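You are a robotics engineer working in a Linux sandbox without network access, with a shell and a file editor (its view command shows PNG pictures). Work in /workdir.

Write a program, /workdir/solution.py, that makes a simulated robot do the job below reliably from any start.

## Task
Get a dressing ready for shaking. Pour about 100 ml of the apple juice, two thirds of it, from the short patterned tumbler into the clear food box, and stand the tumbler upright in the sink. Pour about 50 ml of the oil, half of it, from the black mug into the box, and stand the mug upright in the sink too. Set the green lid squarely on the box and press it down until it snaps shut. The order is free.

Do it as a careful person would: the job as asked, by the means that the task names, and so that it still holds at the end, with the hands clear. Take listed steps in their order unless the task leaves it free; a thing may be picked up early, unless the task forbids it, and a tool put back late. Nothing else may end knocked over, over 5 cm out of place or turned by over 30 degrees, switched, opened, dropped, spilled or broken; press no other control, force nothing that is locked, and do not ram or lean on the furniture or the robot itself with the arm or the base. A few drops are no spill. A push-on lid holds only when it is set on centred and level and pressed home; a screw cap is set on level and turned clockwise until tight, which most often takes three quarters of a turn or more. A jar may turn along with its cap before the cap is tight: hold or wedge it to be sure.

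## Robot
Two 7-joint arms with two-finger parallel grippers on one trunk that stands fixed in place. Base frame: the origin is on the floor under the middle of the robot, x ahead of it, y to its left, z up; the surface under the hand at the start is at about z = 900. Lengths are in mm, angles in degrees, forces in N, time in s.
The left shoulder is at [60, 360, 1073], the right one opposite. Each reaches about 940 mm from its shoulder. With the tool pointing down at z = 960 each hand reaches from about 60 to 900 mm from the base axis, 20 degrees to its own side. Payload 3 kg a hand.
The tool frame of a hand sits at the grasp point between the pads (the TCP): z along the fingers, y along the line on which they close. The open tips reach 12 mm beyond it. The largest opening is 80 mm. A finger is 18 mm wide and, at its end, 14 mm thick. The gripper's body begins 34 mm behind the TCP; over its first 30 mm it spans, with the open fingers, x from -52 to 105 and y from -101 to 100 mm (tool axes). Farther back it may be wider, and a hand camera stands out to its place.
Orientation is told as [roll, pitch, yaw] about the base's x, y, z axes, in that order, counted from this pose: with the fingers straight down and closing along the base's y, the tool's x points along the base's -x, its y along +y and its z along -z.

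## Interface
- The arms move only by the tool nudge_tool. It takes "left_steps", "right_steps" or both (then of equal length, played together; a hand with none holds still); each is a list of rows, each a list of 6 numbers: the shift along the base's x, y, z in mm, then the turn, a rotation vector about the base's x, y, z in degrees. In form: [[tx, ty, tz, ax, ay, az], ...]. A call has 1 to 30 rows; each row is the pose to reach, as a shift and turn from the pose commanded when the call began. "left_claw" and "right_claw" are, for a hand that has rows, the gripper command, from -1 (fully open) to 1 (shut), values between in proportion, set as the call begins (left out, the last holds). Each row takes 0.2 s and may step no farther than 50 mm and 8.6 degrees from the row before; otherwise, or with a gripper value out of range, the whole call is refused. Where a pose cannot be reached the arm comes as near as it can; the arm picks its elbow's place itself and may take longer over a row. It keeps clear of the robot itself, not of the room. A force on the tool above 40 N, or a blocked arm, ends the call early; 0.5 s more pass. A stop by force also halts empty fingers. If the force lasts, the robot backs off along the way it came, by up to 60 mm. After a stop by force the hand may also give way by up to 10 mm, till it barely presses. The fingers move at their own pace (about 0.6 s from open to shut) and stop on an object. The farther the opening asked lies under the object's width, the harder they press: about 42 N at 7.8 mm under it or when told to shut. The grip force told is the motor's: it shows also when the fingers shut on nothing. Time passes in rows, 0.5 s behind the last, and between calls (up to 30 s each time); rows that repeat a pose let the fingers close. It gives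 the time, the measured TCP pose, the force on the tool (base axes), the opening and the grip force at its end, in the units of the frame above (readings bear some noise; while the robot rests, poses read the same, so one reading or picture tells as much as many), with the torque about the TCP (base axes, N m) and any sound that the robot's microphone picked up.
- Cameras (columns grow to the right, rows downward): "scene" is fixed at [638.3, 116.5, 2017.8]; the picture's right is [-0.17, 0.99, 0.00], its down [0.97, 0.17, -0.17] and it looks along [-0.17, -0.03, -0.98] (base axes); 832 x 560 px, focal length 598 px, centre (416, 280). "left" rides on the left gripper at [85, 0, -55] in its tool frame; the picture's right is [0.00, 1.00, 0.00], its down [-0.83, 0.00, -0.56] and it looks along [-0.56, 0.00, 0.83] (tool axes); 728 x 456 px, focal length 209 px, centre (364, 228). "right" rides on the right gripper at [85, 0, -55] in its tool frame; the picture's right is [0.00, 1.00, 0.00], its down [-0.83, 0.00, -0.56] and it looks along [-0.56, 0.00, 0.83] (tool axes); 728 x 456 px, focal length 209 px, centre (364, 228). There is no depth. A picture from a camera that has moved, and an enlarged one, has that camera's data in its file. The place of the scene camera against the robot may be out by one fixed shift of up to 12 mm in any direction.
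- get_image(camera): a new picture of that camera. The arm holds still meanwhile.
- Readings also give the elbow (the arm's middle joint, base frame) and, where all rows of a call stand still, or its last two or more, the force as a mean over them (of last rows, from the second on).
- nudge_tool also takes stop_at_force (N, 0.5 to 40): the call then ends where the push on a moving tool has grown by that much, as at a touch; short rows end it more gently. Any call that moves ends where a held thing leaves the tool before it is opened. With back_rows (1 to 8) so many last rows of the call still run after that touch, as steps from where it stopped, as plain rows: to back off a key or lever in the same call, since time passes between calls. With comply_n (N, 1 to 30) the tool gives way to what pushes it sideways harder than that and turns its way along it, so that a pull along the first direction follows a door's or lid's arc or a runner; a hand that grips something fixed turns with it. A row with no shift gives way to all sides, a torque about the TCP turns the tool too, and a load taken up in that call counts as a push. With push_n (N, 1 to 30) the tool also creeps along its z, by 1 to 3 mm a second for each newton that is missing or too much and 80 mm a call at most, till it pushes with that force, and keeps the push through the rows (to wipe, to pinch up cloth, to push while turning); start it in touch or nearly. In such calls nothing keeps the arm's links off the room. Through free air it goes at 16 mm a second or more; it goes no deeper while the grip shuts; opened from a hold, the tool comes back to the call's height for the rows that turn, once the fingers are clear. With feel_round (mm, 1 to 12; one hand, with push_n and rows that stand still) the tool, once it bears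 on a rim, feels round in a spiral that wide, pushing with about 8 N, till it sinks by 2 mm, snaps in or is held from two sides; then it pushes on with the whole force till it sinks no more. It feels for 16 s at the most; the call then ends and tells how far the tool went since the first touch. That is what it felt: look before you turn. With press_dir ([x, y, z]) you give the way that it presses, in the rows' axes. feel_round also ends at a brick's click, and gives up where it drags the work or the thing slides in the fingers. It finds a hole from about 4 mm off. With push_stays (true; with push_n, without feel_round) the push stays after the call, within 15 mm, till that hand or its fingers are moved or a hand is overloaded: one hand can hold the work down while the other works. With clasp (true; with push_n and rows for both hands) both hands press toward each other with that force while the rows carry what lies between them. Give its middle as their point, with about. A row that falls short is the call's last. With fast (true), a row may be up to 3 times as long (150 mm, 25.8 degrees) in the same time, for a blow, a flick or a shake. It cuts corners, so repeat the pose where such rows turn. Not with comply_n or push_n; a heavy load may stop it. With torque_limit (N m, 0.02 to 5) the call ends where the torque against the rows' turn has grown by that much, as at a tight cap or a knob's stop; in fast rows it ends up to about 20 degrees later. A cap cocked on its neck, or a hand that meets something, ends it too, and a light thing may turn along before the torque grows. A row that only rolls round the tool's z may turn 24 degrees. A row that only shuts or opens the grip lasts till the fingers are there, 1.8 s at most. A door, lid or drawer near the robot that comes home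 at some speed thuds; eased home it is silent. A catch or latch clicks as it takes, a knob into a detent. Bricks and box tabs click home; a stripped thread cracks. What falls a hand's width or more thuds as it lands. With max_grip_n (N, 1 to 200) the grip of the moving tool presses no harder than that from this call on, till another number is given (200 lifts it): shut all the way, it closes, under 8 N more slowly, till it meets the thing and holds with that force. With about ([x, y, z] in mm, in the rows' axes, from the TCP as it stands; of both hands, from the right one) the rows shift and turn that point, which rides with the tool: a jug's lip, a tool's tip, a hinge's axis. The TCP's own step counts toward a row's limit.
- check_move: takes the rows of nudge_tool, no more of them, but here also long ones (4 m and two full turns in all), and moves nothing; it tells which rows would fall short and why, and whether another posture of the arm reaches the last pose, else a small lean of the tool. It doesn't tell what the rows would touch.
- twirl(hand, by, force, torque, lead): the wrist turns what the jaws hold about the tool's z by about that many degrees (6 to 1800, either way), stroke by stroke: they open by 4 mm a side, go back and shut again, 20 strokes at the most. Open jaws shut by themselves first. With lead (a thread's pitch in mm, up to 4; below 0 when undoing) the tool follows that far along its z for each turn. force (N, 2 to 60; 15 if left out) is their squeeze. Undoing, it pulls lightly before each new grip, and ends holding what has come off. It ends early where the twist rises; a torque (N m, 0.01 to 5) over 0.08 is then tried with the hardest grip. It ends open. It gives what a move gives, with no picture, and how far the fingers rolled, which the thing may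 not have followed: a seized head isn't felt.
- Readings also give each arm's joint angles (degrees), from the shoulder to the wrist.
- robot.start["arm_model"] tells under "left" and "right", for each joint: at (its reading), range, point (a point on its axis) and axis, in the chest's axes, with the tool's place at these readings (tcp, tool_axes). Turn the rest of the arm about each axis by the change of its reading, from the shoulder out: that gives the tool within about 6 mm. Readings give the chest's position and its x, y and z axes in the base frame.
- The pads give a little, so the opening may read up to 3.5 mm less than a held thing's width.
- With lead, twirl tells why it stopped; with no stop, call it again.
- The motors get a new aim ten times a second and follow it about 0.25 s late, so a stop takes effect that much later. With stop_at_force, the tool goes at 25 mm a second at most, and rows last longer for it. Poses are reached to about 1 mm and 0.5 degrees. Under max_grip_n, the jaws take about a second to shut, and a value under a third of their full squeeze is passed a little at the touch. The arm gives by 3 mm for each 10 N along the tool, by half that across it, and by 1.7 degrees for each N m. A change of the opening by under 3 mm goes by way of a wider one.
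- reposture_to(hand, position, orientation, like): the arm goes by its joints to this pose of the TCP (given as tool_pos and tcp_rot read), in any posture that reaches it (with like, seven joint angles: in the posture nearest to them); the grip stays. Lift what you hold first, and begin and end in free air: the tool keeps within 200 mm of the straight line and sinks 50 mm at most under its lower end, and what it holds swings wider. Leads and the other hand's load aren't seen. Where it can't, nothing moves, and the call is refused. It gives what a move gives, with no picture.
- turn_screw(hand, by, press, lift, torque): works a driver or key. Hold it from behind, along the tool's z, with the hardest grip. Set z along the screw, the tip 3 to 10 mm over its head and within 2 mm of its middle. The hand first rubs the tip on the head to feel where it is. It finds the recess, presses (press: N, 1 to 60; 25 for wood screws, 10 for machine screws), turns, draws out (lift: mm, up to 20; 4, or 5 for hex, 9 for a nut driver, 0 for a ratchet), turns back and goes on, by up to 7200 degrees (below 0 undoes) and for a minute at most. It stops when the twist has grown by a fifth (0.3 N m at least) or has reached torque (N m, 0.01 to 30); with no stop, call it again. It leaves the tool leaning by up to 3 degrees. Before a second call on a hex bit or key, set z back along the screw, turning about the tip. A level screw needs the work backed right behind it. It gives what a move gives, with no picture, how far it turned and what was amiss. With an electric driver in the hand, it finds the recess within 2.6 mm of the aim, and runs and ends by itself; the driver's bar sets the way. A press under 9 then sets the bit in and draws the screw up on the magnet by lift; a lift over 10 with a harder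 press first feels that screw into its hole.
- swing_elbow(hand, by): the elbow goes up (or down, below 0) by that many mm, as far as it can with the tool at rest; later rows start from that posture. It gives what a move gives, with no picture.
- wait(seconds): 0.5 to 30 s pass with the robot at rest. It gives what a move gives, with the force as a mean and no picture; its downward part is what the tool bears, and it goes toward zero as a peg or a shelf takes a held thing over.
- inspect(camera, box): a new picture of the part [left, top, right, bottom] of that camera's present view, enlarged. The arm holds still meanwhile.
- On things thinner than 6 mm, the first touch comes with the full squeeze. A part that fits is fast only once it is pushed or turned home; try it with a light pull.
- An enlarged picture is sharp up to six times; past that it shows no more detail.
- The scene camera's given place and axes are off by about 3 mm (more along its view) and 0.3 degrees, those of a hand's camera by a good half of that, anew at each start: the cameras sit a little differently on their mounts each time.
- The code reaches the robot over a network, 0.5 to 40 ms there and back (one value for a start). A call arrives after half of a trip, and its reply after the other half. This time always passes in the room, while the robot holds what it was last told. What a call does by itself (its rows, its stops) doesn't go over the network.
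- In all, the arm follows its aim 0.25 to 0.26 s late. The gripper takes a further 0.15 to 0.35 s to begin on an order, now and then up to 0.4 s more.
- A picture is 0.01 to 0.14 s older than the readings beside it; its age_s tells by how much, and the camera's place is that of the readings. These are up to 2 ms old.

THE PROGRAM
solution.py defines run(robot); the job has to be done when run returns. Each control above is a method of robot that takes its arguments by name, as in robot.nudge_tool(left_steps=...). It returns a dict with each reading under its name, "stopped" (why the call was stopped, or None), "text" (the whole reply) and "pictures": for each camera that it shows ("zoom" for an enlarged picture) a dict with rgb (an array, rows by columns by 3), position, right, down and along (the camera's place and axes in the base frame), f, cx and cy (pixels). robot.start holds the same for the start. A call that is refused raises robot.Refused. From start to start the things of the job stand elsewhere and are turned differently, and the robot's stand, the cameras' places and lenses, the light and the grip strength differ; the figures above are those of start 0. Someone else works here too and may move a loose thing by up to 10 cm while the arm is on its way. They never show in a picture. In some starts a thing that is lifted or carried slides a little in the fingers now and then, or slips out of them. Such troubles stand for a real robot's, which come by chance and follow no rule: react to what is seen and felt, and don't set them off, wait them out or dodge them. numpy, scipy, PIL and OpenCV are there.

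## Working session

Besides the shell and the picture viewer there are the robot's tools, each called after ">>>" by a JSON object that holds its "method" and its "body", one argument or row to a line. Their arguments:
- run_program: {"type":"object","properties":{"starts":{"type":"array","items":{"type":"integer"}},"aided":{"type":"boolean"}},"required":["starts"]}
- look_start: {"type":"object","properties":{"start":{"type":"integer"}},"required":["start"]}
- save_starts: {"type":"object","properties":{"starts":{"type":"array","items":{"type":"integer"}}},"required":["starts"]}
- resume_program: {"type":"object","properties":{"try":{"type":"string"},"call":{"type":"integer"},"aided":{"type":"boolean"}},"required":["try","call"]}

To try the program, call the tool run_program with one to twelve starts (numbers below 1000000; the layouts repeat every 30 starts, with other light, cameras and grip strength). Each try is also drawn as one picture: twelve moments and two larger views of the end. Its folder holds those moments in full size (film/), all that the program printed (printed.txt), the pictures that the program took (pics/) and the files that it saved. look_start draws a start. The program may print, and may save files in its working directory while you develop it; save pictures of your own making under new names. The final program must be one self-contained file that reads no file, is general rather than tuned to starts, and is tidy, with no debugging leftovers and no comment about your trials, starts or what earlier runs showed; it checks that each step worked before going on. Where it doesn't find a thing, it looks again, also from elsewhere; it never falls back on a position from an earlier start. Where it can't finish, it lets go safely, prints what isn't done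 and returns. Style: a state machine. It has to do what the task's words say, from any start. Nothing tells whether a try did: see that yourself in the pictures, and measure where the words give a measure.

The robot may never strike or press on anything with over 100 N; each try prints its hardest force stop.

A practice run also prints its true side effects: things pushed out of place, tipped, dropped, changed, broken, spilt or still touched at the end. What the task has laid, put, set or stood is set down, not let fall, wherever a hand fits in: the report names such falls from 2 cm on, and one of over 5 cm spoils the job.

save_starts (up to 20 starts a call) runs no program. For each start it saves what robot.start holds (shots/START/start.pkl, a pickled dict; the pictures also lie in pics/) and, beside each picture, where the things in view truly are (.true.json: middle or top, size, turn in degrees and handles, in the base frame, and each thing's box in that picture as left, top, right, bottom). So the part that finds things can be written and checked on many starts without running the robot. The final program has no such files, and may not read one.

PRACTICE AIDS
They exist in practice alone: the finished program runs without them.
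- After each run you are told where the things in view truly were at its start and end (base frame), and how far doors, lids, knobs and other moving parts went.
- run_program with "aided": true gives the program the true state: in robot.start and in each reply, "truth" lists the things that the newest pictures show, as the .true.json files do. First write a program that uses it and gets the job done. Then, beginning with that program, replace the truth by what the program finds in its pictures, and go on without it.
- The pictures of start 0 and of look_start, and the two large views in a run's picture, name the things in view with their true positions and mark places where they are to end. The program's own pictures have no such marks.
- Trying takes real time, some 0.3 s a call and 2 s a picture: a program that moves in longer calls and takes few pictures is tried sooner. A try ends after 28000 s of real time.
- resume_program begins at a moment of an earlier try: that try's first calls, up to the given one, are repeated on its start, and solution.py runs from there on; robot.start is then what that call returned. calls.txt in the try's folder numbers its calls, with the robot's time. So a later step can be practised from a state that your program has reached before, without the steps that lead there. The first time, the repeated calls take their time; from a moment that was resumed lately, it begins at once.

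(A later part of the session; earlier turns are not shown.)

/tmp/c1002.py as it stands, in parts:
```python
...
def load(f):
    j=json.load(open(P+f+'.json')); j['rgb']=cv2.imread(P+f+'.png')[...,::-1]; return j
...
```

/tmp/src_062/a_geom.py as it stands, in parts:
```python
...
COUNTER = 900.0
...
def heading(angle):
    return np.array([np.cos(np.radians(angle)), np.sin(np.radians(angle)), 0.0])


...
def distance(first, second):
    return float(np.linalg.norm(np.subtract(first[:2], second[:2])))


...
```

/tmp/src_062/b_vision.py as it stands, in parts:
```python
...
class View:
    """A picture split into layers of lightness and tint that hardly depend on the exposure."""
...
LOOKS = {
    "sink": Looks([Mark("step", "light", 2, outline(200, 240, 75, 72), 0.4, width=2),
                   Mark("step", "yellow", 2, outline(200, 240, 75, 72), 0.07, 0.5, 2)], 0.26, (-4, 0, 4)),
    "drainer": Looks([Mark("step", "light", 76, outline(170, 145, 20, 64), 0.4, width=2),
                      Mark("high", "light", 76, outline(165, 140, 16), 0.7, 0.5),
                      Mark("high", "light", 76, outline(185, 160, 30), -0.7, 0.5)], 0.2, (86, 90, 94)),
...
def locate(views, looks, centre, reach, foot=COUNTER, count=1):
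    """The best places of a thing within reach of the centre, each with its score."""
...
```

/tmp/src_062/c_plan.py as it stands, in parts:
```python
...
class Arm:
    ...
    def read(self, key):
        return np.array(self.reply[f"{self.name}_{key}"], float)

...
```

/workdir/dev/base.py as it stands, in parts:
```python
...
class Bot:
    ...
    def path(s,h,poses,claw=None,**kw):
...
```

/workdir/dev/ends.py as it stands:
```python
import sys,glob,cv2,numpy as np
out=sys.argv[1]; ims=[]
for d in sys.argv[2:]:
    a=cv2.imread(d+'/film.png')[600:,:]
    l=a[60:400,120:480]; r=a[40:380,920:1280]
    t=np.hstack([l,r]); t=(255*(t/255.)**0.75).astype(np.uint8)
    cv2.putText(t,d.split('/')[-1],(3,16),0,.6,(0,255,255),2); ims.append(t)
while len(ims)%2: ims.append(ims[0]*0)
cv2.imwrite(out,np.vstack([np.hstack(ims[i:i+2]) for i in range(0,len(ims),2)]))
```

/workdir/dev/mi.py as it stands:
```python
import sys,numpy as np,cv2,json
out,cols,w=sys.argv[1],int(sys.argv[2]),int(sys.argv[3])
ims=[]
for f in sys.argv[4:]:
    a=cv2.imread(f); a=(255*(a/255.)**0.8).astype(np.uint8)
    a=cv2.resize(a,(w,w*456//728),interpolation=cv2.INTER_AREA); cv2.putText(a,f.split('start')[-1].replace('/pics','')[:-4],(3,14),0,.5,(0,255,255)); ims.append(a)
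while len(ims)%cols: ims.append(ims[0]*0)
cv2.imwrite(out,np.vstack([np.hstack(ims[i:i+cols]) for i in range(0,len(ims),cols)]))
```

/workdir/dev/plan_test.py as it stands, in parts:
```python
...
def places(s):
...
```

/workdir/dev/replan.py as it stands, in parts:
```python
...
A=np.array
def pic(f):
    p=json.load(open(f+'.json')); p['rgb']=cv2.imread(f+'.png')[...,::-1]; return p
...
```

>>> {"method": "run_program", "body": {
  "starts": [110,111,113,114,115,116,117,118,119,120,121,122],
  "aided": false
}}

```text
start 110: the program ran to its end; ended at 426 s after 93 calls; force stops 0; side effects: none; picture: runs/063_start110/film.png
truly, at the start (base frame, mm): patterned tumbler middle [752.0, 109.0, 946.0], turned -78.0 degrees; food box middle [428.0, -89.0, 930.0], turned -177.0 degrees; sink bowl top [721.0, 458.0, 750.0], turned -90.0 degrees; mug middle [457.0, 552.0, 941.0], turned -73.0 degrees; beer bottle middle [676.0, 174.0, 1004.0], turned -90.0 degrees; table fork middle [549.0, 212.0, 907.0], turned -17.0 degrees; lid middle [490.0, -271.0, 913.0], turned -90.0 degrees; mixer tap spout middle [929.0, 578.0, 1170.0], turned to 24.0 degrees (shut 0.0, open 60.0); tall glass middle [810.0, 175.0, 964.0], turned -82.0 degrees; dish brush middle [589.0, 125.0, 922.0], turned -24.0 degrees
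truly, at the end (base frame, mm): patterned tumbler middle [673.0, 355.0, 796.0], turned -144.0 degrees; food box middle [425.0, -93.0, 930.0], turned -179.0 degrees; sink bowl top [721.0, 458.0, 750.0], turned -90.0 degrees; mug middle [646.0, 528.0, 791.0], turned -116.0 degrees; table fork middle [549.0, 212.0, 907.0], turned -17.0 degrees; sink plug middle [465.0, 680.0, 913.0], turned -90.0 degrees; beer bottle middle [676.0, 174.0, 1004.0], turned -90.0 degrees
truly, parts that move: mixer tap spout turns from 0 (shut) to 60 (open) degrees: 24 at the start, 24 to 24 on the way, 24 at the end; soap pump slides from 0 (shut) to 11 (open) mm: -0 at the start, -0 to -0 on the way, -0 at the end; tap lever turns from 0 (shut) to 40 (open) degrees: 0 at the start, 0 to 0 on the way, 0 at the end; relief valve slides from 0 (shut) to 8 (open) mm: -0 at the start, -0 to -0 on the way, -0 at the end; sprayer plunger slides from 0 (shut) to 85 (open) mm: 0 at the start, 0 to 0 on the way, 0 at the end; thumb lever turns from 0 (shut) to 14 (open) degrees: -0 at the start, -0 to -0 on the way, -0 at the end
Poured 98 ml of juice.
Poured 48 ml of oil.
All done.

start 111: the program ran to its end; ended at 414 s after 93 calls; force stops 0; side effects: none; picture: runs/063_start111/film.png
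truly, at the start (base frame, mm): patterned tumbler middle [752.0, 109.0, 946.0], turned -78.0 degrees; food box middle [531.0, -88.0, 930.0], turned 35.0 degrees; sink bowl top [721.0, 458.0, 750.0], turned -90.0 degrees; mug middle [417.0, 527.0, 941.0], turned 4.0 degrees; beer bottle middle [676.0, 174.0, 1004.0], turned -90.0 degrees; table fork middle [549.0, 212.0, 907.0], turned -17.0 degrees; dish brush middle [589.0, 125.0, 922.0], turned -24.0 degrees; dish drainer middle [798.0, -127.0, 950.0], turned -90.0 degrees; lid middle [490.0, -271.0, 913.0], turned -90.0 degrees; tall glass middle [810.0, 175.0, 964.0], turned -82.0 degrees
truly, at the end (base frame, mm): patterned tumbler middle [672.0, 354.0, 796.0], turned -140.0 degrees; food box middle [532.0, -83.0, 930.0], turned 34.0 degrees; sink bowl top [721.0, 458.0, 750.0], turned -90.0 degrees; mug middle [644.0, 509.0, 791.0], turned -95.0 degrees; table fork middle [549.0, 212.0, 907.0], turned -17.0 degrees; sink plug middle [465.0, 680.0, 913.0], turned -90.0 degrees; beer bottle middle [676.0, 174.0, 1004.0], turned -90.0 degrees
truly, parts that move: soap pump slides from 0 (shut) to 11 (open) mm: -0 at the start, -0 to -0 on the way, -0 at the end; relief valve slides from 0 (shut) to 8 (open) mm: -0 at the start, -0 to -0 on the way, -0 at the end; sprayer plunger slides from 0 (shut) to 85 (open) mm: 0 at the start, 0 to 0 on the way, 0 at the end; tap lever turns from 0 (shut) to 40 (open) degrees: 0 at the start, 0 to 0 on the way, 0 at the end; thumb lever turns from 0 (shut) to 14 (open) degrees: -0 at the start, -0 to -0 on the way, -0 at the end
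Poured 100 ml of juice.
Poured 57 ml of oil.
All done.

start 113: the program ran to its end; ended at 465 s after 97 calls; force stops 0; side effects: none; picture: runs/063_start113/film.png
truly, at the start (base frame, mm): patterned tumbler middle [702.0, 9.0, 946.0], turned -78.0 degrees; food box middle [458.0, -153.0, 930.0], turned 11.0 degrees; sink bowl top [671.0, 358.0, 750.0], turned -90.0 degrees; mug middle [374.0, 400.0, 941.0], turned -108.0 degrees; beer bottle middle [626.0, 74.0, 1004.0], turned -90.0 degrees; dish drainer middle [748.0, -227.0, 950.0], turned -90.0 degrees; table fork middle [499.0, 112.0, 907.0], turned -17.0 degrees; lid middle [440.0, -371.0, 913.0], turned -90.0 degrees; dish brush middle [539.0, 25.0, 922.0], turned -24.0 degrees; tall glass middle [760.0, 75.0, 964.0], turned -82.0 degrees
truly, at the end (base frame, mm): patterned tumbler middle [617.0, 248.0, 796.0], turned -131.0 degrees; food box middle [460.0, -154.0, 930.0], turned 11.0 degrees; sink bowl top [671.0, 358.0, 750.0], turned -90.0 degrees; mug middle [604.0, 455.0, 791.0], turned -163.0 degrees; sink plug middle [415.0, 580.0, 913.0], turned -90.0 degrees; spoon middle [425.0, 750.0, 909.0], turned -78.0 degrees; mixer tap spout middle [879.0, 478.0, 1170.0], turned to 24.0 degrees (shut 0.0, open 60.0)
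truly, parts that move: soap pump slides from 0 (shut) to 11 (open) mm: -0 at the start, -0 to -0 on the way, -0 at the end; mixer tap spout turns from 0 (shut) to 60 (open) degrees: 24 at the start, 24 to 24 on the way, 24 at the end; tap lever turns from 0 (shut) to 40 (open) degrees: 0 at the start, 0 to 0 on the way, 0 at the end; relief valve slides from 0 (shut) to 8 (open) mm: -0 at the start, -0 to -0 on the way, -0 at the end; sprayer plunger slides from 0 (shut) to 85 (open) mm: 0 at the start, 0 to 0 on the way, 0 at the end; thumb lever turns from 0 (shut) to 14 (open) degrees: -0 at the start, -0 to -0 on the way, -0 at the end
Poured 98 ml of juice.
Poured 54 ml of oil.
All done.

start 114: the program ran to its end; ended at 395 s after 91 calls; force stops 0; side effects: none; picture: runs/063_start114/film.png
truly, at the start (base frame, mm): patterned tumbler middle [702.0, 59.0, 946.0], turned -78.0 degrees; food box middle [438.0, -133.0, 930.0], turned 94.0 degrees; sink bowl top [671.0, 408.0, 750.0], turned -90.0 degrees; mug middle [372.0, 424.0, 941.0], turned 99.0 degrees; lid middle [440.0, -321.0, 913.0], turned -90.0 degrees; beer bottle middle [626.0, 124.0, 1004.0], turned -90.0 degrees; table fork middle [499.0, 162.0, 907.0], turned -17.0 degrees; dish drainer middle [748.0, -177.0, 950.0], turned -90.0 degrees; dish brush middle [539.0, 75.0, 922.0], turned -24.0 degrees; tall glass middle [760.0, 125.0, 964.0], turned -82.0 degrees
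truly, at the end (base frame, mm): patterned tumbler middle [593.0, 347.0, 796.0], turned 84.0 degrees; food box middle [440.0, -131.0, 930.0], turned 95.0 degrees; sink bowl top [671.0, 408.0, 750.0], turned -90.0 degrees; mug middle [633.0, 525.0, 791.0], turned 35.0 degrees; sink plug middle [415.0, 630.0, 913.0], turned -90.0 degrees; table fork middle [499.0, 162.0, 907.0], turned -17.0 degrees; beer bottle middle [626.0, 124.0, 1004.0], turned -90.0 degrees; mixer tap spout middle [879.0, 528.0, 1170.0], turned to 24.0 degrees (shut 0.0, open 60.0)
truly, parts that move: soap pump slides from 0 (shut) to 11 (open) mm: -0 at the start, -0 to -0 on the way, -0 at the end; tap lever turns from 0 (shut) to 40 (open) degrees: 0 at the start, 0 to 0 on the way, 0 at the end; mixer tap spout turns from 0 (shut) to 60 (open) degrees: 24 at the start, 24 to 24 on the way, 24 at the end; sprayer plunger slides from 0 (shut) to 85 (open) mm: 0 at the start, 0 to 0 on the way, 0 at the end
Poured 96 ml of juice.
Poured 48 ml of oil.
All done.

start 115: the program ran to its end; ended at 468 s after 99 calls; force stops 0; side effects: none; picture: runs/063_start115/film.png
truly, at the start (base frame, mm): patterned tumbler middle [752.0, 9.0, 946.0], turned -78.0 degrees; food box middle [449.0, -187.0, 930.0], turned -171.0 degrees; sink bowl top [721.0, 358.0, 750.0], turned -90.0 degrees; mug middle [384.0, 385.0, 941.0], turned -105.0 degrees; lid middle [490.0, -371.0, 913.0], turned -90.0 degrees; beer bottle middle [676.0, 74.0, 1004.0], turned -90.0 degrees; dish brush middle [589.0, 25.0, 922.0], turned -24.0 degrees; table fork middle [549.0, 112.0, 907.0], turned -17.0 degrees; dish drainer middle [798.0, -227.0, 950.0], turned -90.0 degrees
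truly, at the end (base frame, mm): patterned tumbler middle [670.0, 253.0, 796.0], turned -137.0 degrees; food box middle [443.0, -184.0, 930.0], turned -171.0 degrees; sink bowl top [721.0, 358.0, 750.0], turned -90.0 degrees; mug middle [650.0, 458.0, 791.0], turned -164.0 degrees; sink plug middle [465.0, 580.0, 913.0], turned -90.0 degrees; spoon middle [475.0, 750.0, 909.0], turned -78.0 degrees
truly, parts that move: soap pump slides from 0 (shut) to 11 (open) mm: -0 at the start, -0 to -0 on the way, -0 at the end; tap lever turns from 0 (shut) to 40 (open) degrees: 0 at the start, 0 to 0 on the way, 0 at the end; relief valve slides from 0 (shut) to 8 (open) mm: -0 at the start, -0 to -0 on the way, -0 at the end; sprayer plunger slides from 0 (shut) to 85 (open) mm: 0 at the start, 0 to 0 on the way, 0 at the end; thumb lever turns from 0 (shut) to 14 (open) degrees: -0 at the start, -0 to -0 on the way, -0 at the end
Poured 104 ml of juice.
Poured 49 ml of oil.
All done.

start 116: the program ran to its end; ended at 437 s after 94 calls; force stops 0; side effects: none; picture: runs/063_start116/film.png
truly, at the start (base frame, mm): patterned tumbler middle [652.0, 9.0, 946.0], turned -78.0 degrees; food box middle [359.0, -182.0, 930.0], turned -174.0 degrees; sink bowl top [621.0, 358.0, 750.0], turned -90.0 degrees; mug middle [307.0, 391.0, 941.0], turned -73.0 degrees; mixer tap spout middle [829.0, 478.0, 1170.0], turned to 24.0 degrees (shut 0.0, open 60.0); beer bottle middle [576.0, 74.0, 1004.0], turned -90.0 degrees; dish drainer middle [698.0, -227.0, 950.0], turned -90.0 degrees; soap pump middle [868.0, 127.0, 1056.0], slid to -0.0 (shut 0.0, open 11.0); tall glass middle [710.0, 75.0, 964.0], turned -82.0 degrees; chequered chopping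 board middle [927.0, 291.0, 1072.0], turned -90.0 degrees; pump collar middle [872.0, 130.0, 973.0], turned -86.0 degrees; table fork middle [449.0, 112.0, 907.0], turned -17.0 degrees; tall glass middle [810.0, 78.0, 964.0], turned -65.0 degrees; soap dispenser middle [872.0, 130.0, 965.0], turned -86.0 degrees; dish brush middle [489.0, 25.0, 922.0], turned -24.0 degrees; tap lever middle [900.0, 450.0, 969.0], turned to 0.0 degrees (shut 0.0, open 40.0)
truly, at the end (base frame, mm): patterned tumbler middle [545.0, 302.0, 796.0], turned -60.0 degrees; food box middle [358.0, -180.0, 930.0], turned -172.0 degrees; sink bowl top [621.0, 358.0, 750.0], turned -90.0 degrees; mug middle [552.0, 430.0, 791.0], turned -97.0 degrees; sink plug middle [365.0, 580.0, 913.0], turned -90.0 degrees; mixer tap spout middle [829.0, 478.0, 1170.0], turned to 24.0 degrees (shut 0.0, open 60.0); spoon middle [375.0, 750.0, 909.0], turned -78.0 degrees; relief valve middle [628.0, -613.0, 960.0], slid to -0.0 (shut 0.0, open 8.0); beer bottle middle [576.0, 74.0, 1004.0], turned -90.0 degrees; table fork middle [449.0, 112.0, 907.0], turned -17.0 degrees
truly, parts that move: mixer tap spout turns from 0 (shut) to 60 (open) degrees: 24 at the start, 24 to 24 on the way, 24 at the end; soap pump slides from 0 (shut) to 11 (open) mm: -0 at the start, -0 to -0 on the way, -0 at the end; tap lever turns from 0 (shut) to 40 (open) degrees: 0 at the start, 0 to 0 on the way, 0 at the end; relief valve slides from 0 (shut) to 8 (open) mm: -0 at the start, -0 to -0 on the way, -0 at the end; sprayer plunger slides from 0 (shut) to 85 (open) mm: 0 at the start, 0 to 0 on the way, 0 at the end; thumb lever turns from 0 (shut) to 14 (open) degrees: -0 at the start, -0 to -0 on the way, -0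 at the end
Poured 101 ml of juice.
Poured 50 ml of oil.
All done.

start 117: the program ran to its end; ended at 455 s after 124 calls; force stops 0; side effects: none; picture: runs/063_start117/film.png
truly, at the start (base frame, mm): patterned tumbler middle [752.0, 9.0, 946.0], turned -78.0 degrees; food box middle [426.0, -175.0, 930.0], turned 141.0 degrees; sink bowl top [721.0, 358.0, 750.0], turned -90.0 degrees; mug middle [451.0, 285.0, 941.0], turned 180.0 degrees; beer bottle middle [676.0, 74.0, 1004.0], turned -90.0 degrees; table fork middle [549.0, 112.0, 907.0], turned -17.0 degrees; lid middle [490.0, -371.0, 913.0], turned -90.0 degrees; mixer tap spout middle [929.0, 478.0, 1170.0], turned to 24.0 degrees (shut 0.0, open 60.0); tall glass middle [810.0, 75.0, 964.0], turned -82.0 degrees; dish brush middle [589.0, 25.0, 922.0], turned -24.0 degrees; soap pump middle [968.0, 127.0, 1056.0], slid to -0.0 (shut 0.0, open 11.0); dish drainer middle [798.0, -227.0, 950.0], turned -90.0 degrees; pump collar middle [972.0, 130.0, 973.0], turned -86.0 degrees; chequered chopping board middle [1027.0, 291.0, 1072.0], turned -90.0 degrees; tall glass middle [910.0, 78.0, 964.0], turned -65.0 degrees
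truly, at the end (base frame, mm): patterned tumbler middle [646.0, 294.0, 796.0], turned 59.0 degrees; food box middle [427.0, -172.0, 930.0], turned 143.0 degrees; sink bowl top [721.0, 358.0, 750.0], turned -90.0 degrees; mug middle [665.0, 455.0, 791.0], turned 57.0 degrees; sink plug middle [465.0, 580.0, 913.0], turned -90.0 degrees
truly, parts that move: mixer tap spout turns from 0 (shut) to 60 (open) degrees: 24 at the start, 24 to 24 on the way, 24 at the end; soap pump slides from 0 (shut) to 11 (open) mm: -0 at the start, -0 to -0 on the way, -0 at the end; dishwasher program dial turns from 0 (shut) to 240 (open) degrees: 0 at the start, 0 to 0 on the way, 0 at the end; tap lever turns from 0 (shut) to 40 (open) degrees: 0 at the start, 0 to 0 on the way, 0 at the end; sprayer plunger slides from 0 (shut) to 85 (open) mm: 0 at the start, 0 to 0 on the way, 0 at the end
Poured 97 ml of juice.
Poured 47 ml of oil.
take_lid: the right hand stopped on its way: stopped in row 5 (right hand): the held thing left the tool; the commanded pose is now the measured one
lay_lid: the right hand stopped on its way: stopped in row 15 (right hand): the held thing left the tool; the commanded pose is now the measured one
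All done.

start 118: the program ran to its end; ended at 390 s after 90 calls; force stops 0; side effects: none; picture: runs/063_start118/film.png
truly, at the start (base frame, mm): patterned tumbler middle [802.0, 59.0, 946.0], turned -78.0 degrees; food box middle [572.0, -141.0, 930.0], turned 11.0 degrees; sink bowl top [771.0, 408.0, 750.0], turned -90.0 degrees; mug middle [468.0, 360.0, 941.0], turned 127.0 degrees; beer bottle middle [726.0, 124.0, 1004.0], turned -90.0 degrees; lid middle [540.0, -321.0, 913.0], turned -90.0 degrees; table fork middle [599.0, 162.0, 907.0], turned -17.0 degrees; dish brush middle [639.0, 75.0, 922.0], turned -24.0 degrees
truly, at the end (base frame, mm): patterned tumbler middle [722.0, 303.0, 796.0], turned -160.0 degrees; food box middle [574.0, -138.0, 930.0], turned 9.0 degrees; sink bowl top [771.0, 408.0, 750.0], turned -90.0 degrees; mug middle [703.0, 491.0, 791.0], turned 65.0 degrees; sink plug middle [515.0, 630.0, 913.0], turned -90.0 degrees; table fork middle [599.0, 162.0, 907.0], turned -17.0 degrees
truly, parts that move: soap pump slides from 0 (shut) to 11 (open) mm: -0 at the start, -0 to -0 on the way, -0 at the end; relief valve slides from 0 (shut) to 8 (open) mm: -0 at the start, -0 to -0 on the way, -0 at the end; sprayer plunger slides from 0 (shut) to 85 (open) mm: 0 at the start, 0 to 0 on the way, 0 at the end; thumb lever turns from 0 (shut) to 14 (open) degrees: -0 at the start, -0 to -0 on the way, -0 at the end
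Poured 104 ml of juice.
Poured 53 ml of oil.
All done.

start 119: the program ran to its end; ended at 430 s after 93 calls; force stops 0; side effects: none; picture: runs/063_start119/film.png
truly, at the start (base frame, mm): patterned tumbler middle [652.0, 9.0, 946.0], turned -78.0 degrees; food box middle [433.0, -162.0, 930.0], turned 10.0 degrees; sink bowl top [621.0, 358.0, 750.0], turned -90.0 degrees; mug middle [333.0, 281.0, 941.0], turned -135.0 degrees; beer bottle middle [576.0, 74.0, 1004.0], turned -90.0 degrees; dish drainer middle [698.0, -227.0, 950.0], turned -90.0 degrees; table fork middle [449.0, 112.0, 907.0], turned -17.0 degrees; tall glass middle [710.0, 75.0, 964.0], turned -82.0 degrees; dish brush middle [489.0, 25.0, 922.0], turned -24.0 degrees; soap pump middle [868.0, 127.0, 1056.0], slid to -0.0 (shut 0.0, open 11.0); mixer tap spout middle [829.0, 478.0, 1170.0], turned to 24.0 degrees (shut 0.0, open 60.0); pump collar middle [872.0, 130.0, 973.0], turned -86.0 degrees; tall glass middle [810.0, 78.0, 964.0], turned -65.0 degrees; lid middle [390.0, -371.0, 913.0], turned -90.0 degrees; chequered chopping board middle [927.0, 291.0, 1072.0], turned -90.0 degrees
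truly, at the end (base frame, mm): patterned tumbler middle [542.0, 290.0, 796.0], turned 15.0 degrees; food box middle [436.0, -164.0, 930.0], turned 11.0 degrees; sink bowl top [621.0, 358.0, 750.0], turned -90.0 degrees; mug middle [549.0, 426.0, 791.0], turned -112.0 degrees; sink plug middle [365.0, 580.0, 913.0], turned -90.0 degrees; mixer tap spout middle [829.0, 478.0, 1170.0], turned to 24.0 degrees (shut 0.0, open 60.0); spoon middle [375.0, 750.0, 909.0], turned -78.0 degrees; beer bottle middle [576.0, 74.0, 1004.0], turned -90.0 degrees; table fork middle [449.0, 112.0, 907.0], turned -17.0 degrees
truly, parts that move: soap pump slides from 0 (shut) to 11 (open) mm: -0 at the start, -0 to -0 on the way, -0 at the end; mixer tap spout turns from 0 (shut) to 60 (open) degrees: 24 at the start, 24 to 24 on the way, 24 at the end; relief valve slides from 0 (shut) to 8 (open) mm: -0 at the start, -0 to -0 on the way, -0 at the end; tap lever turns from 0 (shut) to 40 (open) degrees: 0 at the start, 0 to 0 on the way, 0 at the end; sprayer plunger slides from 0 (shut) to 85 (open) mm: 0 at the start, 0 to 0 on the way, 0 at the end
Poured 99 ml of juice.
Poured 52 ml of oil.
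All done.

start 120: the program ran to its end; ended at 556 s after 148 calls; force stops 0; side effects: none; picture: runs/063_start120/film.png
truly, at the start (base frame, mm): patterned tumbler middle [752.0, 59.0, 946.0], turned -78.0 degrees; food box middle [477.0, -135.0, 930.0], turned 19.0 degrees; sink bowl top [721.0, 408.0, 750.0], turned -90.0 degrees; mug middle [379.0, 406.0, 941.0], turned -174.0 degrees; beer bottle middle [676.0, 124.0, 1004.0], turned -90.0 degrees; table fork middle [549.0, 162.0, 907.0], turned -17.0 degrees; tall glass middle [810.0, 125.0, 964.0], turned -82.0 degrees; dish brush middle [589.0, 75.0, 922.0], turned -24.0 degrees; lid middle [490.0, -321.0, 913.0], turned -90.0 degrees; soap pump middle [968.0, 177.0, 1056.0], slid to -0.0 (shut 0.0, open 11.0); dish drainer middle [798.0, -177.0, 950.0], turned -90.0 degrees; tall glass middle [910.0, 128.0, 964.0], turned -65.0 degrees; pump collar middle [972.0, 180.0, 973.0], turned -86.0 degrees; mixer tap spout middle [929.0, 528.0, 1170.0], turned to 24.0 degrees (shut 0.0, open 60.0); soap dispenser middle [972.0, 180.0, 965.0], turned -86.0 degrees; chequered chopping board middle [1027.0, 341.0, 1072.0], turned -90.0 degrees
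truly, at the end (base frame, mm): patterned tumbler middle [639.0, 343.0, 796.0], turned 77.0 degrees; food box middle [480.0, -130.0, 930.0], turned 17.0 degrees; sink bowl top [721.0, 408.0, 750.0], turned -90.0 degrees; mug middle [676.0, 526.0, 791.0], turned 42.0 degrees; sink plug middle [465.0, 630.0, 913.0], turned -90.0 degrees; table fork middle [549.0, 162.0, 907.0], turned -17.0 degrees; beer bottle middle [676.0, 124.0, 1004.0], turned -90.0 degrees
truly, parts that move: soap pump slides from 0 (shut) to 11 (open) mm: -0 at the start, -0 to -0 on the way, -0 at the end; mixer tap spout turns from 0 (shut) to 60 (open) degrees: 24 at the start, 24 to 24 on the way, 24 at the end; sprayer plunger slides from 0 (shut) to 85 (open) mm: 0 at the start, 0 to 0 on the way, 0 at the end
Poured 95 ml of juice.
Poured 52 ml of oil.
lay_lid: the right hand stopped on its way: stopped in row 8 (right hand): the held thing left the tool; the commanded pose is now the measured one
take_lid: the lid could not be pinched as it lay
All done.

start 121: the program ran to its end; ended at 470 s after 110 calls; force stops 0; side effects: none; picture: runs/063_start121/film.png
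truly, at the start (base frame, mm): patterned tumbler middle [652.0, 59.0, 946.0], turned -78.0 degrees; food box middle [434.0, -132.0, 930.0], turned -91.0 degrees; sink bowl top [621.0, 408.0, 750.0], turned -90.0 degrees; mug middle [318.0, 503.0, 941.0], turned 179.0 degrees; dish drainer middle [698.0, -177.0, 950.0], turned -90.0 degrees; beer bottle middle [576.0, 124.0, 1004.0], turned -90.0 degrees; dish brush middle [489.0, 75.0, 922.0], turned -24.0 degrees; mixer tap spout middle [829.0, 528.0, 1170.0], turned to 24.0 degrees (shut 0.0, open 60.0); tall glass middle [710.0, 125.0, 964.0], turned -82.0 degrees; table fork middle [449.0, 162.0, 907.0], turned -17.0 degrees; lid middle [390.0, -321.0, 913.0], turned -90.0 degrees; pressure sprayer bottle middle [891.0, 39.0, 993.0], turned -90.0 degrees; tall glass middle [810.0, 128.0, 964.0], turned -65.0 degrees; soap pump middle [868.0, 177.0, 1056.0], slid to -0.0 (shut 0.0, open 11.0)
truly, at the end (base frame, mm): patterned tumbler middle [570.0, 305.0, 796.0], turned 77.0 degrees; food box middle [432.0, -135.0, 930.0], turned -90.0 degrees; sink bowl top [621.0, 408.0, 750.0], turned -90.0 degrees; mug middle [582.0, 526.0, 791.0], turned 40.0 degrees; sink plug middle [365.0, 630.0, 913.0], turned -90.0 degrees; mixer tap spout middle [829.0, 528.0, 1170.0], turned to 24.0 degrees (shut 0.0, open 60.0); beer bottle middle [576.0, 124.0, 1004.0], turned -90.0 degrees; table fork middle [449.0, 162.0, 907.0], turned -17.0 degrees; funnel middle [605.0, -715.0, 962.0], turned -90.0 degrees
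truly, parts that move: mixer tap spout turns from 0 (shut) to 60 (open) degrees: 24 at the start, 24 to 24 on the way, 24 at the end; soap pump slides from 0 (shut) to 11 (open) mm: -0 at the start, -0 to -0 on the way, -0 at the end; relief valve slides from 0 (shut) to 8 (open) mm: -0 at the start, -0 to -0 on the way, -0 at the end; tap lever turns from 0 (shut) to 40 (open) degrees: 0 at the start, 0 to 0 on the way, 0 at the end; sprayer plunger slides from 0 (shut) to 85 (open) mm: 0 at the start, 0 to 0 on the way, 0 at the end
Poured 94 ml of juice.
take_cup: the mug is no longer where it was
take_cup: the mug is no longer where it was
Poured 48 ml of oil.
All done.

start 122: the program ran to its end; ended at 427 s after 92 calls; force stops 0; side effects: none; picture: runs/063_start122/film.png
truly, at the start (base frame, mm): patterned tumbler middle [752.0, 109.0, 946.0], turned -78.0 degrees; food box middle [582.0, -79.0, 930.0], turned 86.0 degrees; sink bowl top [721.0, 458.0, 750.0], turned -90.0 degrees; mug middle [377.0, 363.0, 941.0], turned 124.0 degrees; lid middle [490.0, -271.0, 913.0], turned -90.0 degrees; dish brush middle [589.0, 125.0, 922.0], turned -24.0 degrees; dish drainer middle [798.0, -127.0, 950.0], turned -90.0 degrees; beer bottle middle [676.0, 174.0, 1004.0], turned -90.0 degrees; table fork middle [549.0, 212.0, 907.0], turned -17.0 degrees
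truly, at the end (base frame, mm): patterned tumbler middle [643.0, 388.0, 796.0], turned 64.0 degrees; food box middle [583.0, -80.0, 930.0], turned 86.0 degrees; sink bowl top [721.0, 458.0, 750.0], turned -90.0 degrees; mug middle [684.0, 568.0, 791.0], turned 44.0 degrees; table fork middle [549.0, 212.0, 907.0], turned -17.0 degrees; sink plug middle [465.0, 680.0, 913.0], turned -90.0 degrees; beer bottle middle [676.0, 174.0, 1004.0], turned -90.0 degrees
truly, parts that move: soap pump slides from 0 (shut) to 11 (open) mm: -0 at the start, -0 to -0 on the way, -0 at the end; relief valve slides from 0 (shut) to 8 (open) mm: -0 at the start, -0 to -0 on the way, -0 at the end; sprayer plunger slides from 0 (shut) to 85 (open) mm: 0 at the start, 0 to 0 on the way, 0 at the end; tap lever turns from 0 (shut) to 40 (open) degrees: 0 at the start, 0 to 0 on the way, 0 at the end; mixer tap spout turns from 0 (shut) to 60 (open) degrees: 24 at the start, 24 to 24 on the way, 24 at the end
Poured 94 ml of juice.
Poured 47 ml of oil.
All done.
```

```bash
cd /workdir; python dev/ends.py /tmp/e1.png runs/063_start{110,111,113,114,115,116}; python dev/ends.py /tmp/e2.png runs/063_start{117,118,119,120,121,122}; ls runs/063_start121/pics/*.png | xargs -n1 basename | tr '\n' ' '; sed -n 30,70p runs/063_start121/calls.txt | tr '\n' ';'
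```

```text
000_left.png 000_right.png 000_scene.png 002_right.png 006_left.png 008_left.png 011_zoom.png 012_left.png 015_left.png 017_left.png 024_left.png 030_left.png 049_left.png 051_zoom.png 054_left.png 056_left.png 062_zoom.png 064_left.png 066_left.png 072_zoom.png 075_left.png 077_left.png 084_left.png 108_left.png 112_zoom.png 114_right.png 123_right.png 30 130.3 s nudge_tool;31 135.4 s nudge_tool;32 138.6 s nudge_tool;33 140.5 s nudge_tool;34 142.0 s nudge_tool;35 144.5 s nudge_tool;36 144.5 s get_image;37 148.9 s nudge_tool;38 148.9 s inspect;39 154.2 s nudge_tool;40 154.2 s get_image;41 155.9 s nudge_tool;42 156.0 s get_image;43 157.5 s nudge_tool;44 159.1 s nudge_tool;45 160.6 s nudge_tool;46 165.7 s nudge_tool;47 165.7 s inspect;48 171.1 s nudge_tool;49 171.1 s get_image;50 172.8 s nudge_tool;51 172.8 s get_image;52 174.4 s nudge_tool;53 175.9 s nudge_tool;54 177.5 s nudge_tool;55 182.6 s nudge_tool;56 182.6 s inspect;57 187.8 s nudge_tool;58 187.8 s get_image;59 189.6 s nudge_tool;60 189.6 s get_image;61 192.7 s nudge_tool;62 194.6 s nudge_tool;63 196.0 s nudge_tool;64 201.2 s nudge_tool;65 206.0 s nudge_tool;66 206.0 s get_image;67 209.8 s nudge_tool;68 240.4 s wait;69 270.9 s wait;70 277.0 s nudge_tool;
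```

View /tmp/e1.png

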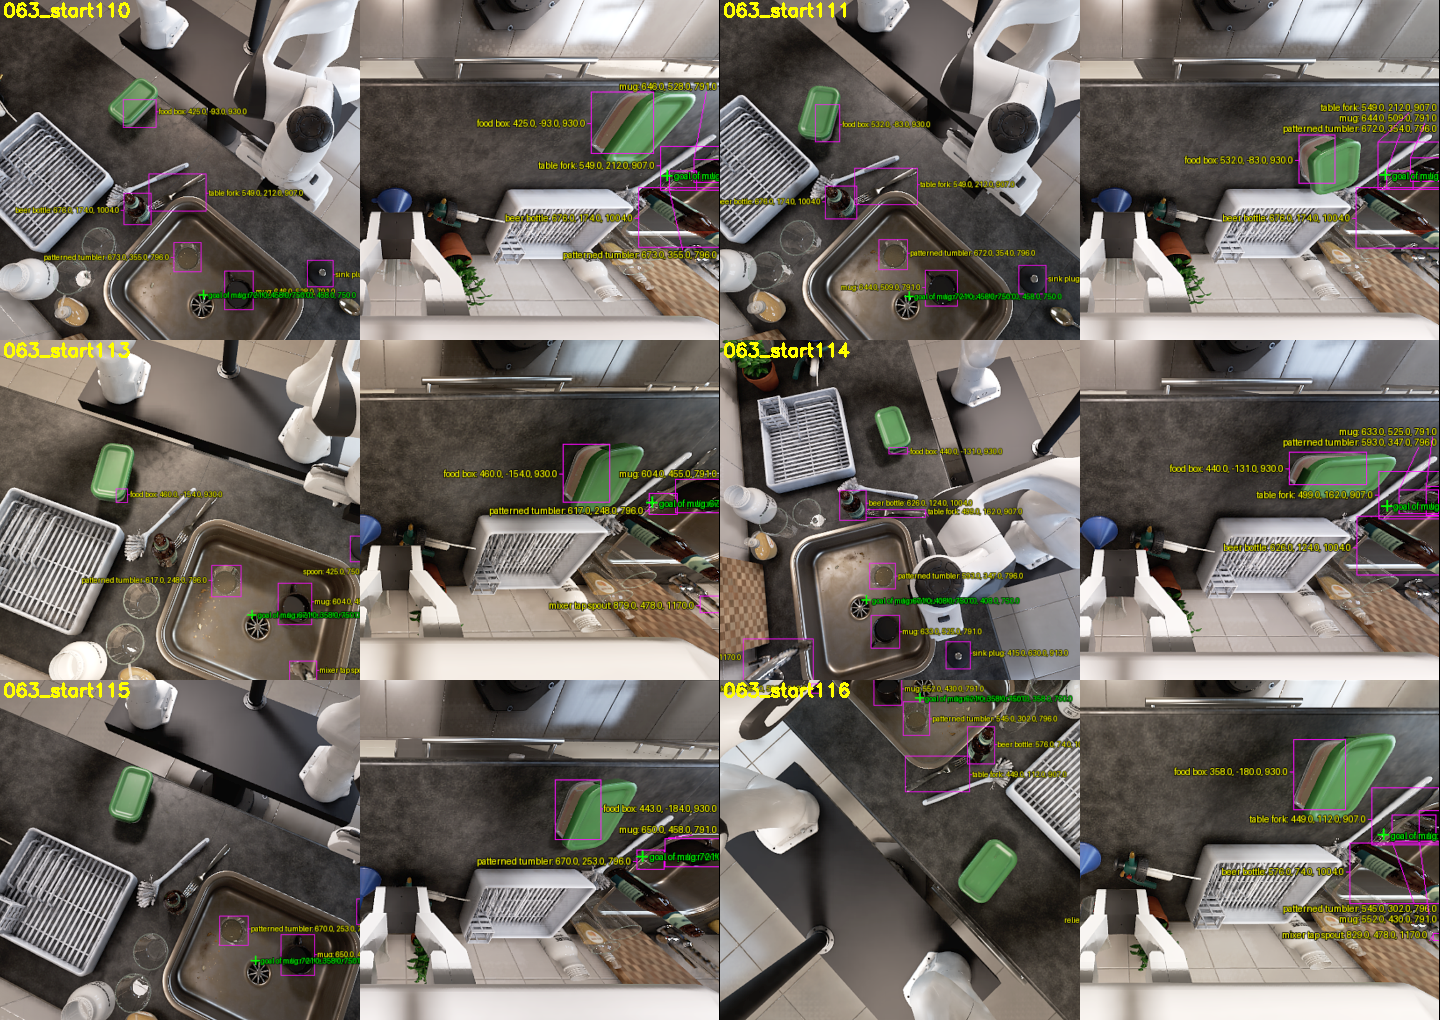

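View /tmp/e2.png

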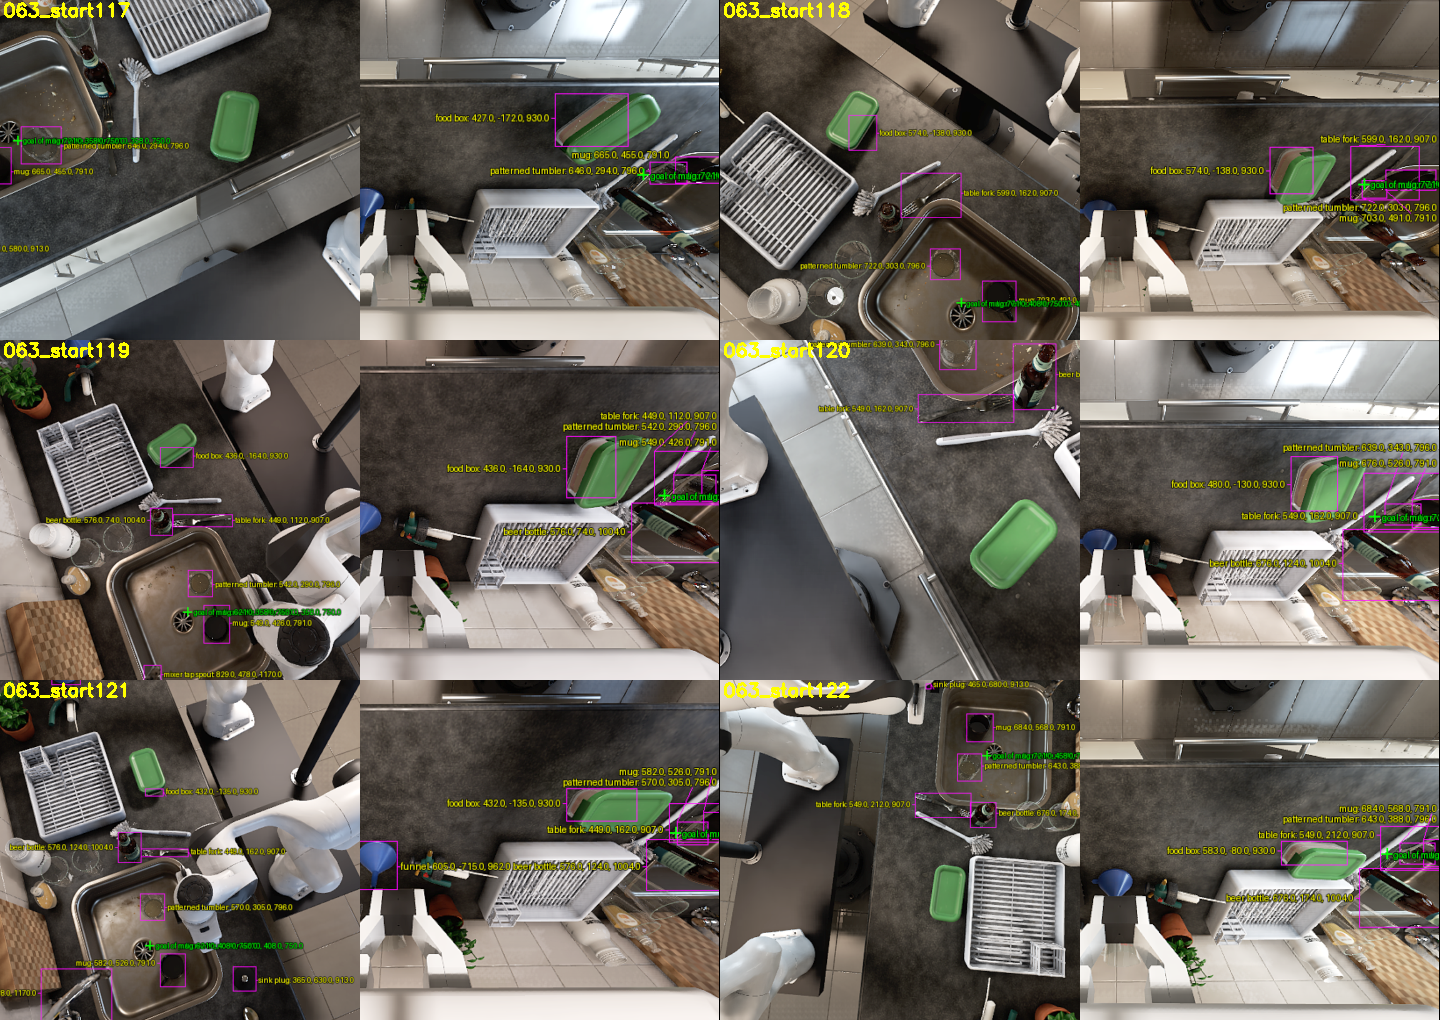

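```bash
cd /workdir; P=runs/063_start121/pics; python dev/mi.py /tmp/m.png 3 480 $P/051_zoom.png $P/054_left.png $P/056_left.png $P/062_zoom.png $P/064_left.png $P/066_left.png $P/072_zoom.png $P/075_left.png $P/077_left.png
cat > dev/stand121.py <<'EOF'
exec(open('/workdir/dev/replan.py').read().split("if __name__=='__main__':\n  for s,f,l")[0])
P='/workdir/runs/063_start121/pics/'
true=A([318.,503])-17*heading(179)[:2]; print('true',true)
for z,others in (('051_zoom',('054_left','056_left')),('062_zoom',('064_left','066_left')),('072_zoom',('075_left','077_left'))):
    place,score=locate([View(pic(P+z))],LOOKS['mug'],true,125,COUNTER,count=2)[0]; print(z,place.xy,round(score,2))
    for o in others:
        f,s=locate([View(pic(P+o))],LOOKS['mug'],place.xy,24,COUNTER)[0]; print('   ',o,f.xy,round(s,2),'d',round(distance(f.xy,place.xy),1),'cam',pic(P+o)['position'])
EOF
python dev/stand121.py
```

```text
true [335.  502.7]
051_zoom [335.6 505.4] 0.58
    054_left [334.7 501.4] 0.59 d 4.1 cam [422.0, 538.7, 1205.6]
    056_left [327.9 493.7] 0.32 d 14.0 cam [421.8, 539.5, 1058.7]
062_zoom [335.6 505.4] 0.56
    064_left [335.3 502. ] 0.59 d 3.4 cam [422.5, 539.4, 1205.4]
    066_left [327.9 493.4] 0.31 d 14.3 cam [422.2, 539.0, 1058.0]
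072_zoom [336.2 505.4] 0.6
    075_left [334.8 501.4] 0.6 d 4.2 cam [422.6, 539.1, 1205.2]
    077_left [328.5 493.7] 0.3 d 14.0 cam [423.1, 539.0, 1057.9]
```

View /tmp/m.png

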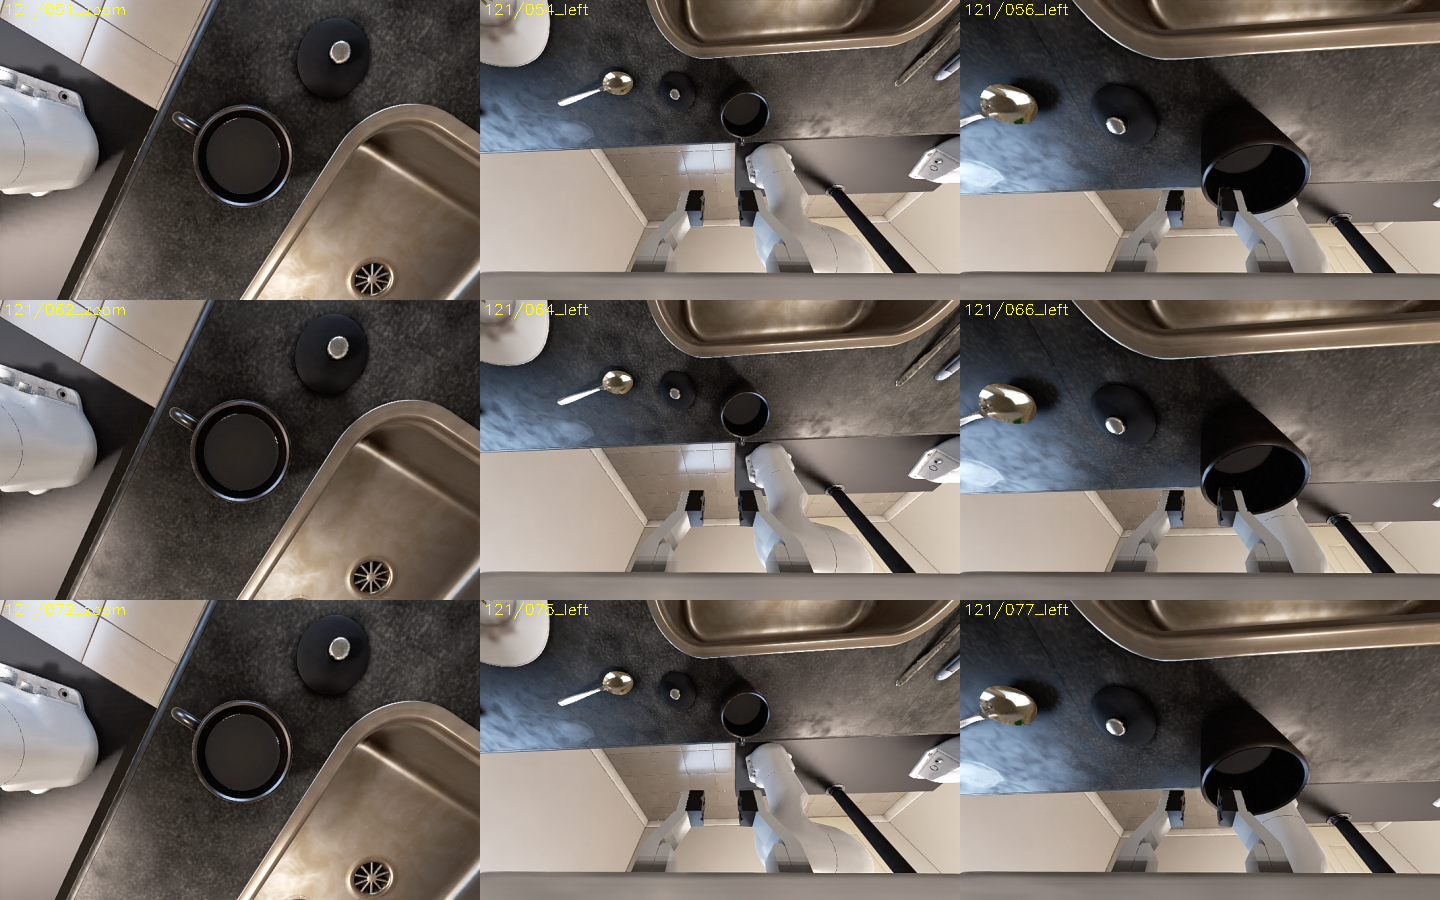

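```bash
cd /workdir; cat > dev/stand_stats.py <<'EOF'
import glob,re
exec(open('/workdir/dev/replan.py').read().split("if __name__=='__main__':\n  for s,f,l")[0])
from multiprocessing import Pool
def one(d):
    s=int(d.split('start')[1])%30
    try: PL=places(s)
    except Exception: PL=None
    if PL is None: return []
    fs=sorted(f[:-4] for f in glob.glob(d+'/pics/*.png') if not os.path.basename(f).startswith('000')); out=[]
    for i,f in enumerate(fs):
        if not f.endswith('zoom'): continue
        p=pic(f)
        for name in ('mug','tumbler'):
            if distance(p['position'],PL[name].xy)<45 and p['position'][2]>1190:
                place,sc=locate([View(p)],LOOKS[name],PL[name].xy,30)[0]
                nxt=[g for g in fs[i+1:i+4] if g.endswith('left')]
                if name=='tumbler': nxt=nxt[1:]
                if len(nxt)<2: continue
                r=[]
                for g in nxt[:2]:
                    q=pic(g); fo,s2=locate([View(q)],LOOKS[name],place.xy,24)[0]; r+=[q['position'][2],distance(fo.xy,place.xy),s2]
                if r[3]<1120 and r[0]>r[3]: out.append((name,d[-12:],nxt[1][-8:],*np.round(r,2),place.xy.tolist(),nxt[1]))
    return out
if __name__=='__main__':
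    ds=sorted(glob.glob('/workdir/runs/049*')+glob.glob('/workdir/runs/05[0126]*')+glob.glob('/workdir/runs/06[23]*'))
    with Pool(4) as P: R=sum(P.map(one,ds),[])
    pickle.dump(R,open('/tmp/stand.pkl','wb'))
    for name in ('mug','tumbler'):
        r=[x for x in R if x[0]==name]; a=A([x[3:9] for x in r]); print(name,len(r))
        print(' far  d',np.percentile(a[:,1],[50,90,100]),'score',np.percentile(a[:,2],[0,10,50]).round(2).tolist())
        print(' near d',np.percentile(a[:,4],[50,90,100]),'score',np.percentile(a[:,5],[0,10,50]).round(2).tolist())
        for x in sorted(r,key=lambda x:-x[7])[:8]: print('  ',x[1],x[2],[float(v) for v in x[3:9]])
        for x in sorted(r,key=lambda x:x[8])[:5]: print('  low',x[1],x[2],[float(v) for v in x[3:9]])
EOF
time python dev/stand_stats.py
```

```text
mug 75
 far  d [2.4 4.6 7.1] score [0.43, 0.5, 0.59]
 near d [ 2.6  5.4 14.3] score [0.29, 0.32, 0.39]
   063_start121 056_left [1205.6, 4.1, 0.59, 1058.7, 14.35, 0.32]
   063_start121 066_left [1205.4, 4.01, 0.59, 1058.0, 14.26, 0.31]
   063_start121 077_left [1205.2, 4.24, 0.6, 1057.9, 13.69, 0.3]
   /051_start84 062_left [1204.9, 4.94, 0.61, 1059.1, 9.58, 0.34]
   /050_start75 056_left [1205.7, 4.47, 0.56, 1058.7, 6.0, 0.33]
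   /049_start65 062_left [1204.8, 7.1, 0.55, 1058.7, 5.77, 0.39]
   _start777001 061_left [1204.4, 4.81, 0.65, 1056.5, 5.77, 0.42]
   /049_start61 056_left [1205.6, 2.95, 0.67, 1058.4, 5.6, 0.41]
  low 063_start119 054_left [1227.6, 1.4, 0.51, 1087.0, 1.34, 0.29]
  low 063_start121 077_left [1205.2, 4.24, 0.6, 1057.9, 13.69, 0.3]
  low /050_start74 055_left [1227.4, 1.1, 0.56, 1086.7, 0.81, 0.31]
  low 063_start121 066_left [1205.4, 4.01, 0.59, 1058.0, 14.26, 0.31]
  low /049_start71 055_left [1204.4, 2.0, 0.58, 1060.7, 3.89, 0.32]
tumbler 72
 far  d [1.5 3.2 6.5] score [0.5, 0.51, 0.53]
 near d [ 2.   8.  10.7] score [0.34, 0.4, 0.44]
   _start777001 017_left [1205.4, 6.48, 0.55, 1075.4, 10.65, 0.42]
   /049_start70 017_left [1227.0, 0.0, 0.51, 1097.1, 10.55, 0.39]
   062_start106 017_left [1228.3, 0.2, 0.5, 1097.3, 9.52, 0.41]
   062_start109 016_left [1227.7, 0.3, 0.55, 1098.2, 9.2, 0.4]
   1_start30476 016_left [1226.9, 1.4, 0.53, 1097.5, 9.12, 0.4]
   /050_start74 016_left [1227.7, 0.6, 0.55, 1097.2, 8.83, 0.44]
   /050_start73 018_left [1227.1, 1.1, 0.52, 1096.4, 8.7, 0.38]
   062_start102 017_left [1226.2, 0.6, 0.5, 1099.5, 8.02, 0.37]
  low 063_start113 017_left [1226.5, 1.25, 0.54, 1097.5, 7.53, 0.34]
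  low 063_start120 018_left [1226.7, 1.52, 0.51, 1097.1, 2.28, 0.36]
  low 062_start102 017_left [1226.2, 0.6, 0.5, 1099.5, 8.02, 0.37]
  low /050_start73 018_left [1227.1, 1.1, 0.52, 1096.4, 8.7, 0.38]
  low /056_start91 017_left [1205.8, 3.26, 0.51, 1076.4, 2.02, 0.38]
real	0m10.632s
user	0m18.110s
sys	0m2.459s
```

```bash
cd /workdir; cat > dev/stand_tol.py <<'EOF'
exec(open('/workdir/dev/replan.py').read().split("if __name__=='__main__':\n  for s,f,l")[0])
from multiprocessing import Pool
def one(x):
    name,xy,f=x[0],A(x[9]),x[10]; v=View(pic(f)); L=LOOKS[name]; rng=np.random.default_rng(abs(hash(f))%1000); out=[]
    shifts=[np.zeros(2)]+[r*heading(rng.uniform(0,360))[:2] for r in (30,45,60,80,100)]
    for within,reach in ((12,24),(18,36),(20,24),(20,30),(20,40)):
        row=[]
        for sh in shifts:
            fo,s=locate([v],L,xy+sh,reach)[0]; row.append(s>=0.6*L.sure and distance(fo.xy,xy+sh)<within)
        out.append(row)
    return out
if __name__=='__main__':
    R=pickle.load(open('/tmp/stand.pkl','rb'))
    with Pool(4) as P: O=A(P.map(one,R))
    for name in ('mug','tumbler'):
        k=[x[0]==name for x in R]; print(name,sum(k)); print(O[k].sum(0))
EOF
time python dev/stand_tol.py
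```

```text
mug 75
[[72  4  1  0  1  0]
 [75  0  3  0  2  0]
 [75  7  5  2  2  0]
 [75  1  4  2  2  0]
 [75  0  3  1  2  0]]
tumbler 72
[[72  0  0  0  0  0]
 [72  0  0  0  0  1]
 [72  1  0  0  1  1]
 [72  1  0  0  1  1]
 [72  1  0  0  0  1]]
real	1m2.304s
user	2m2.510s
sys	0m0.949s
```

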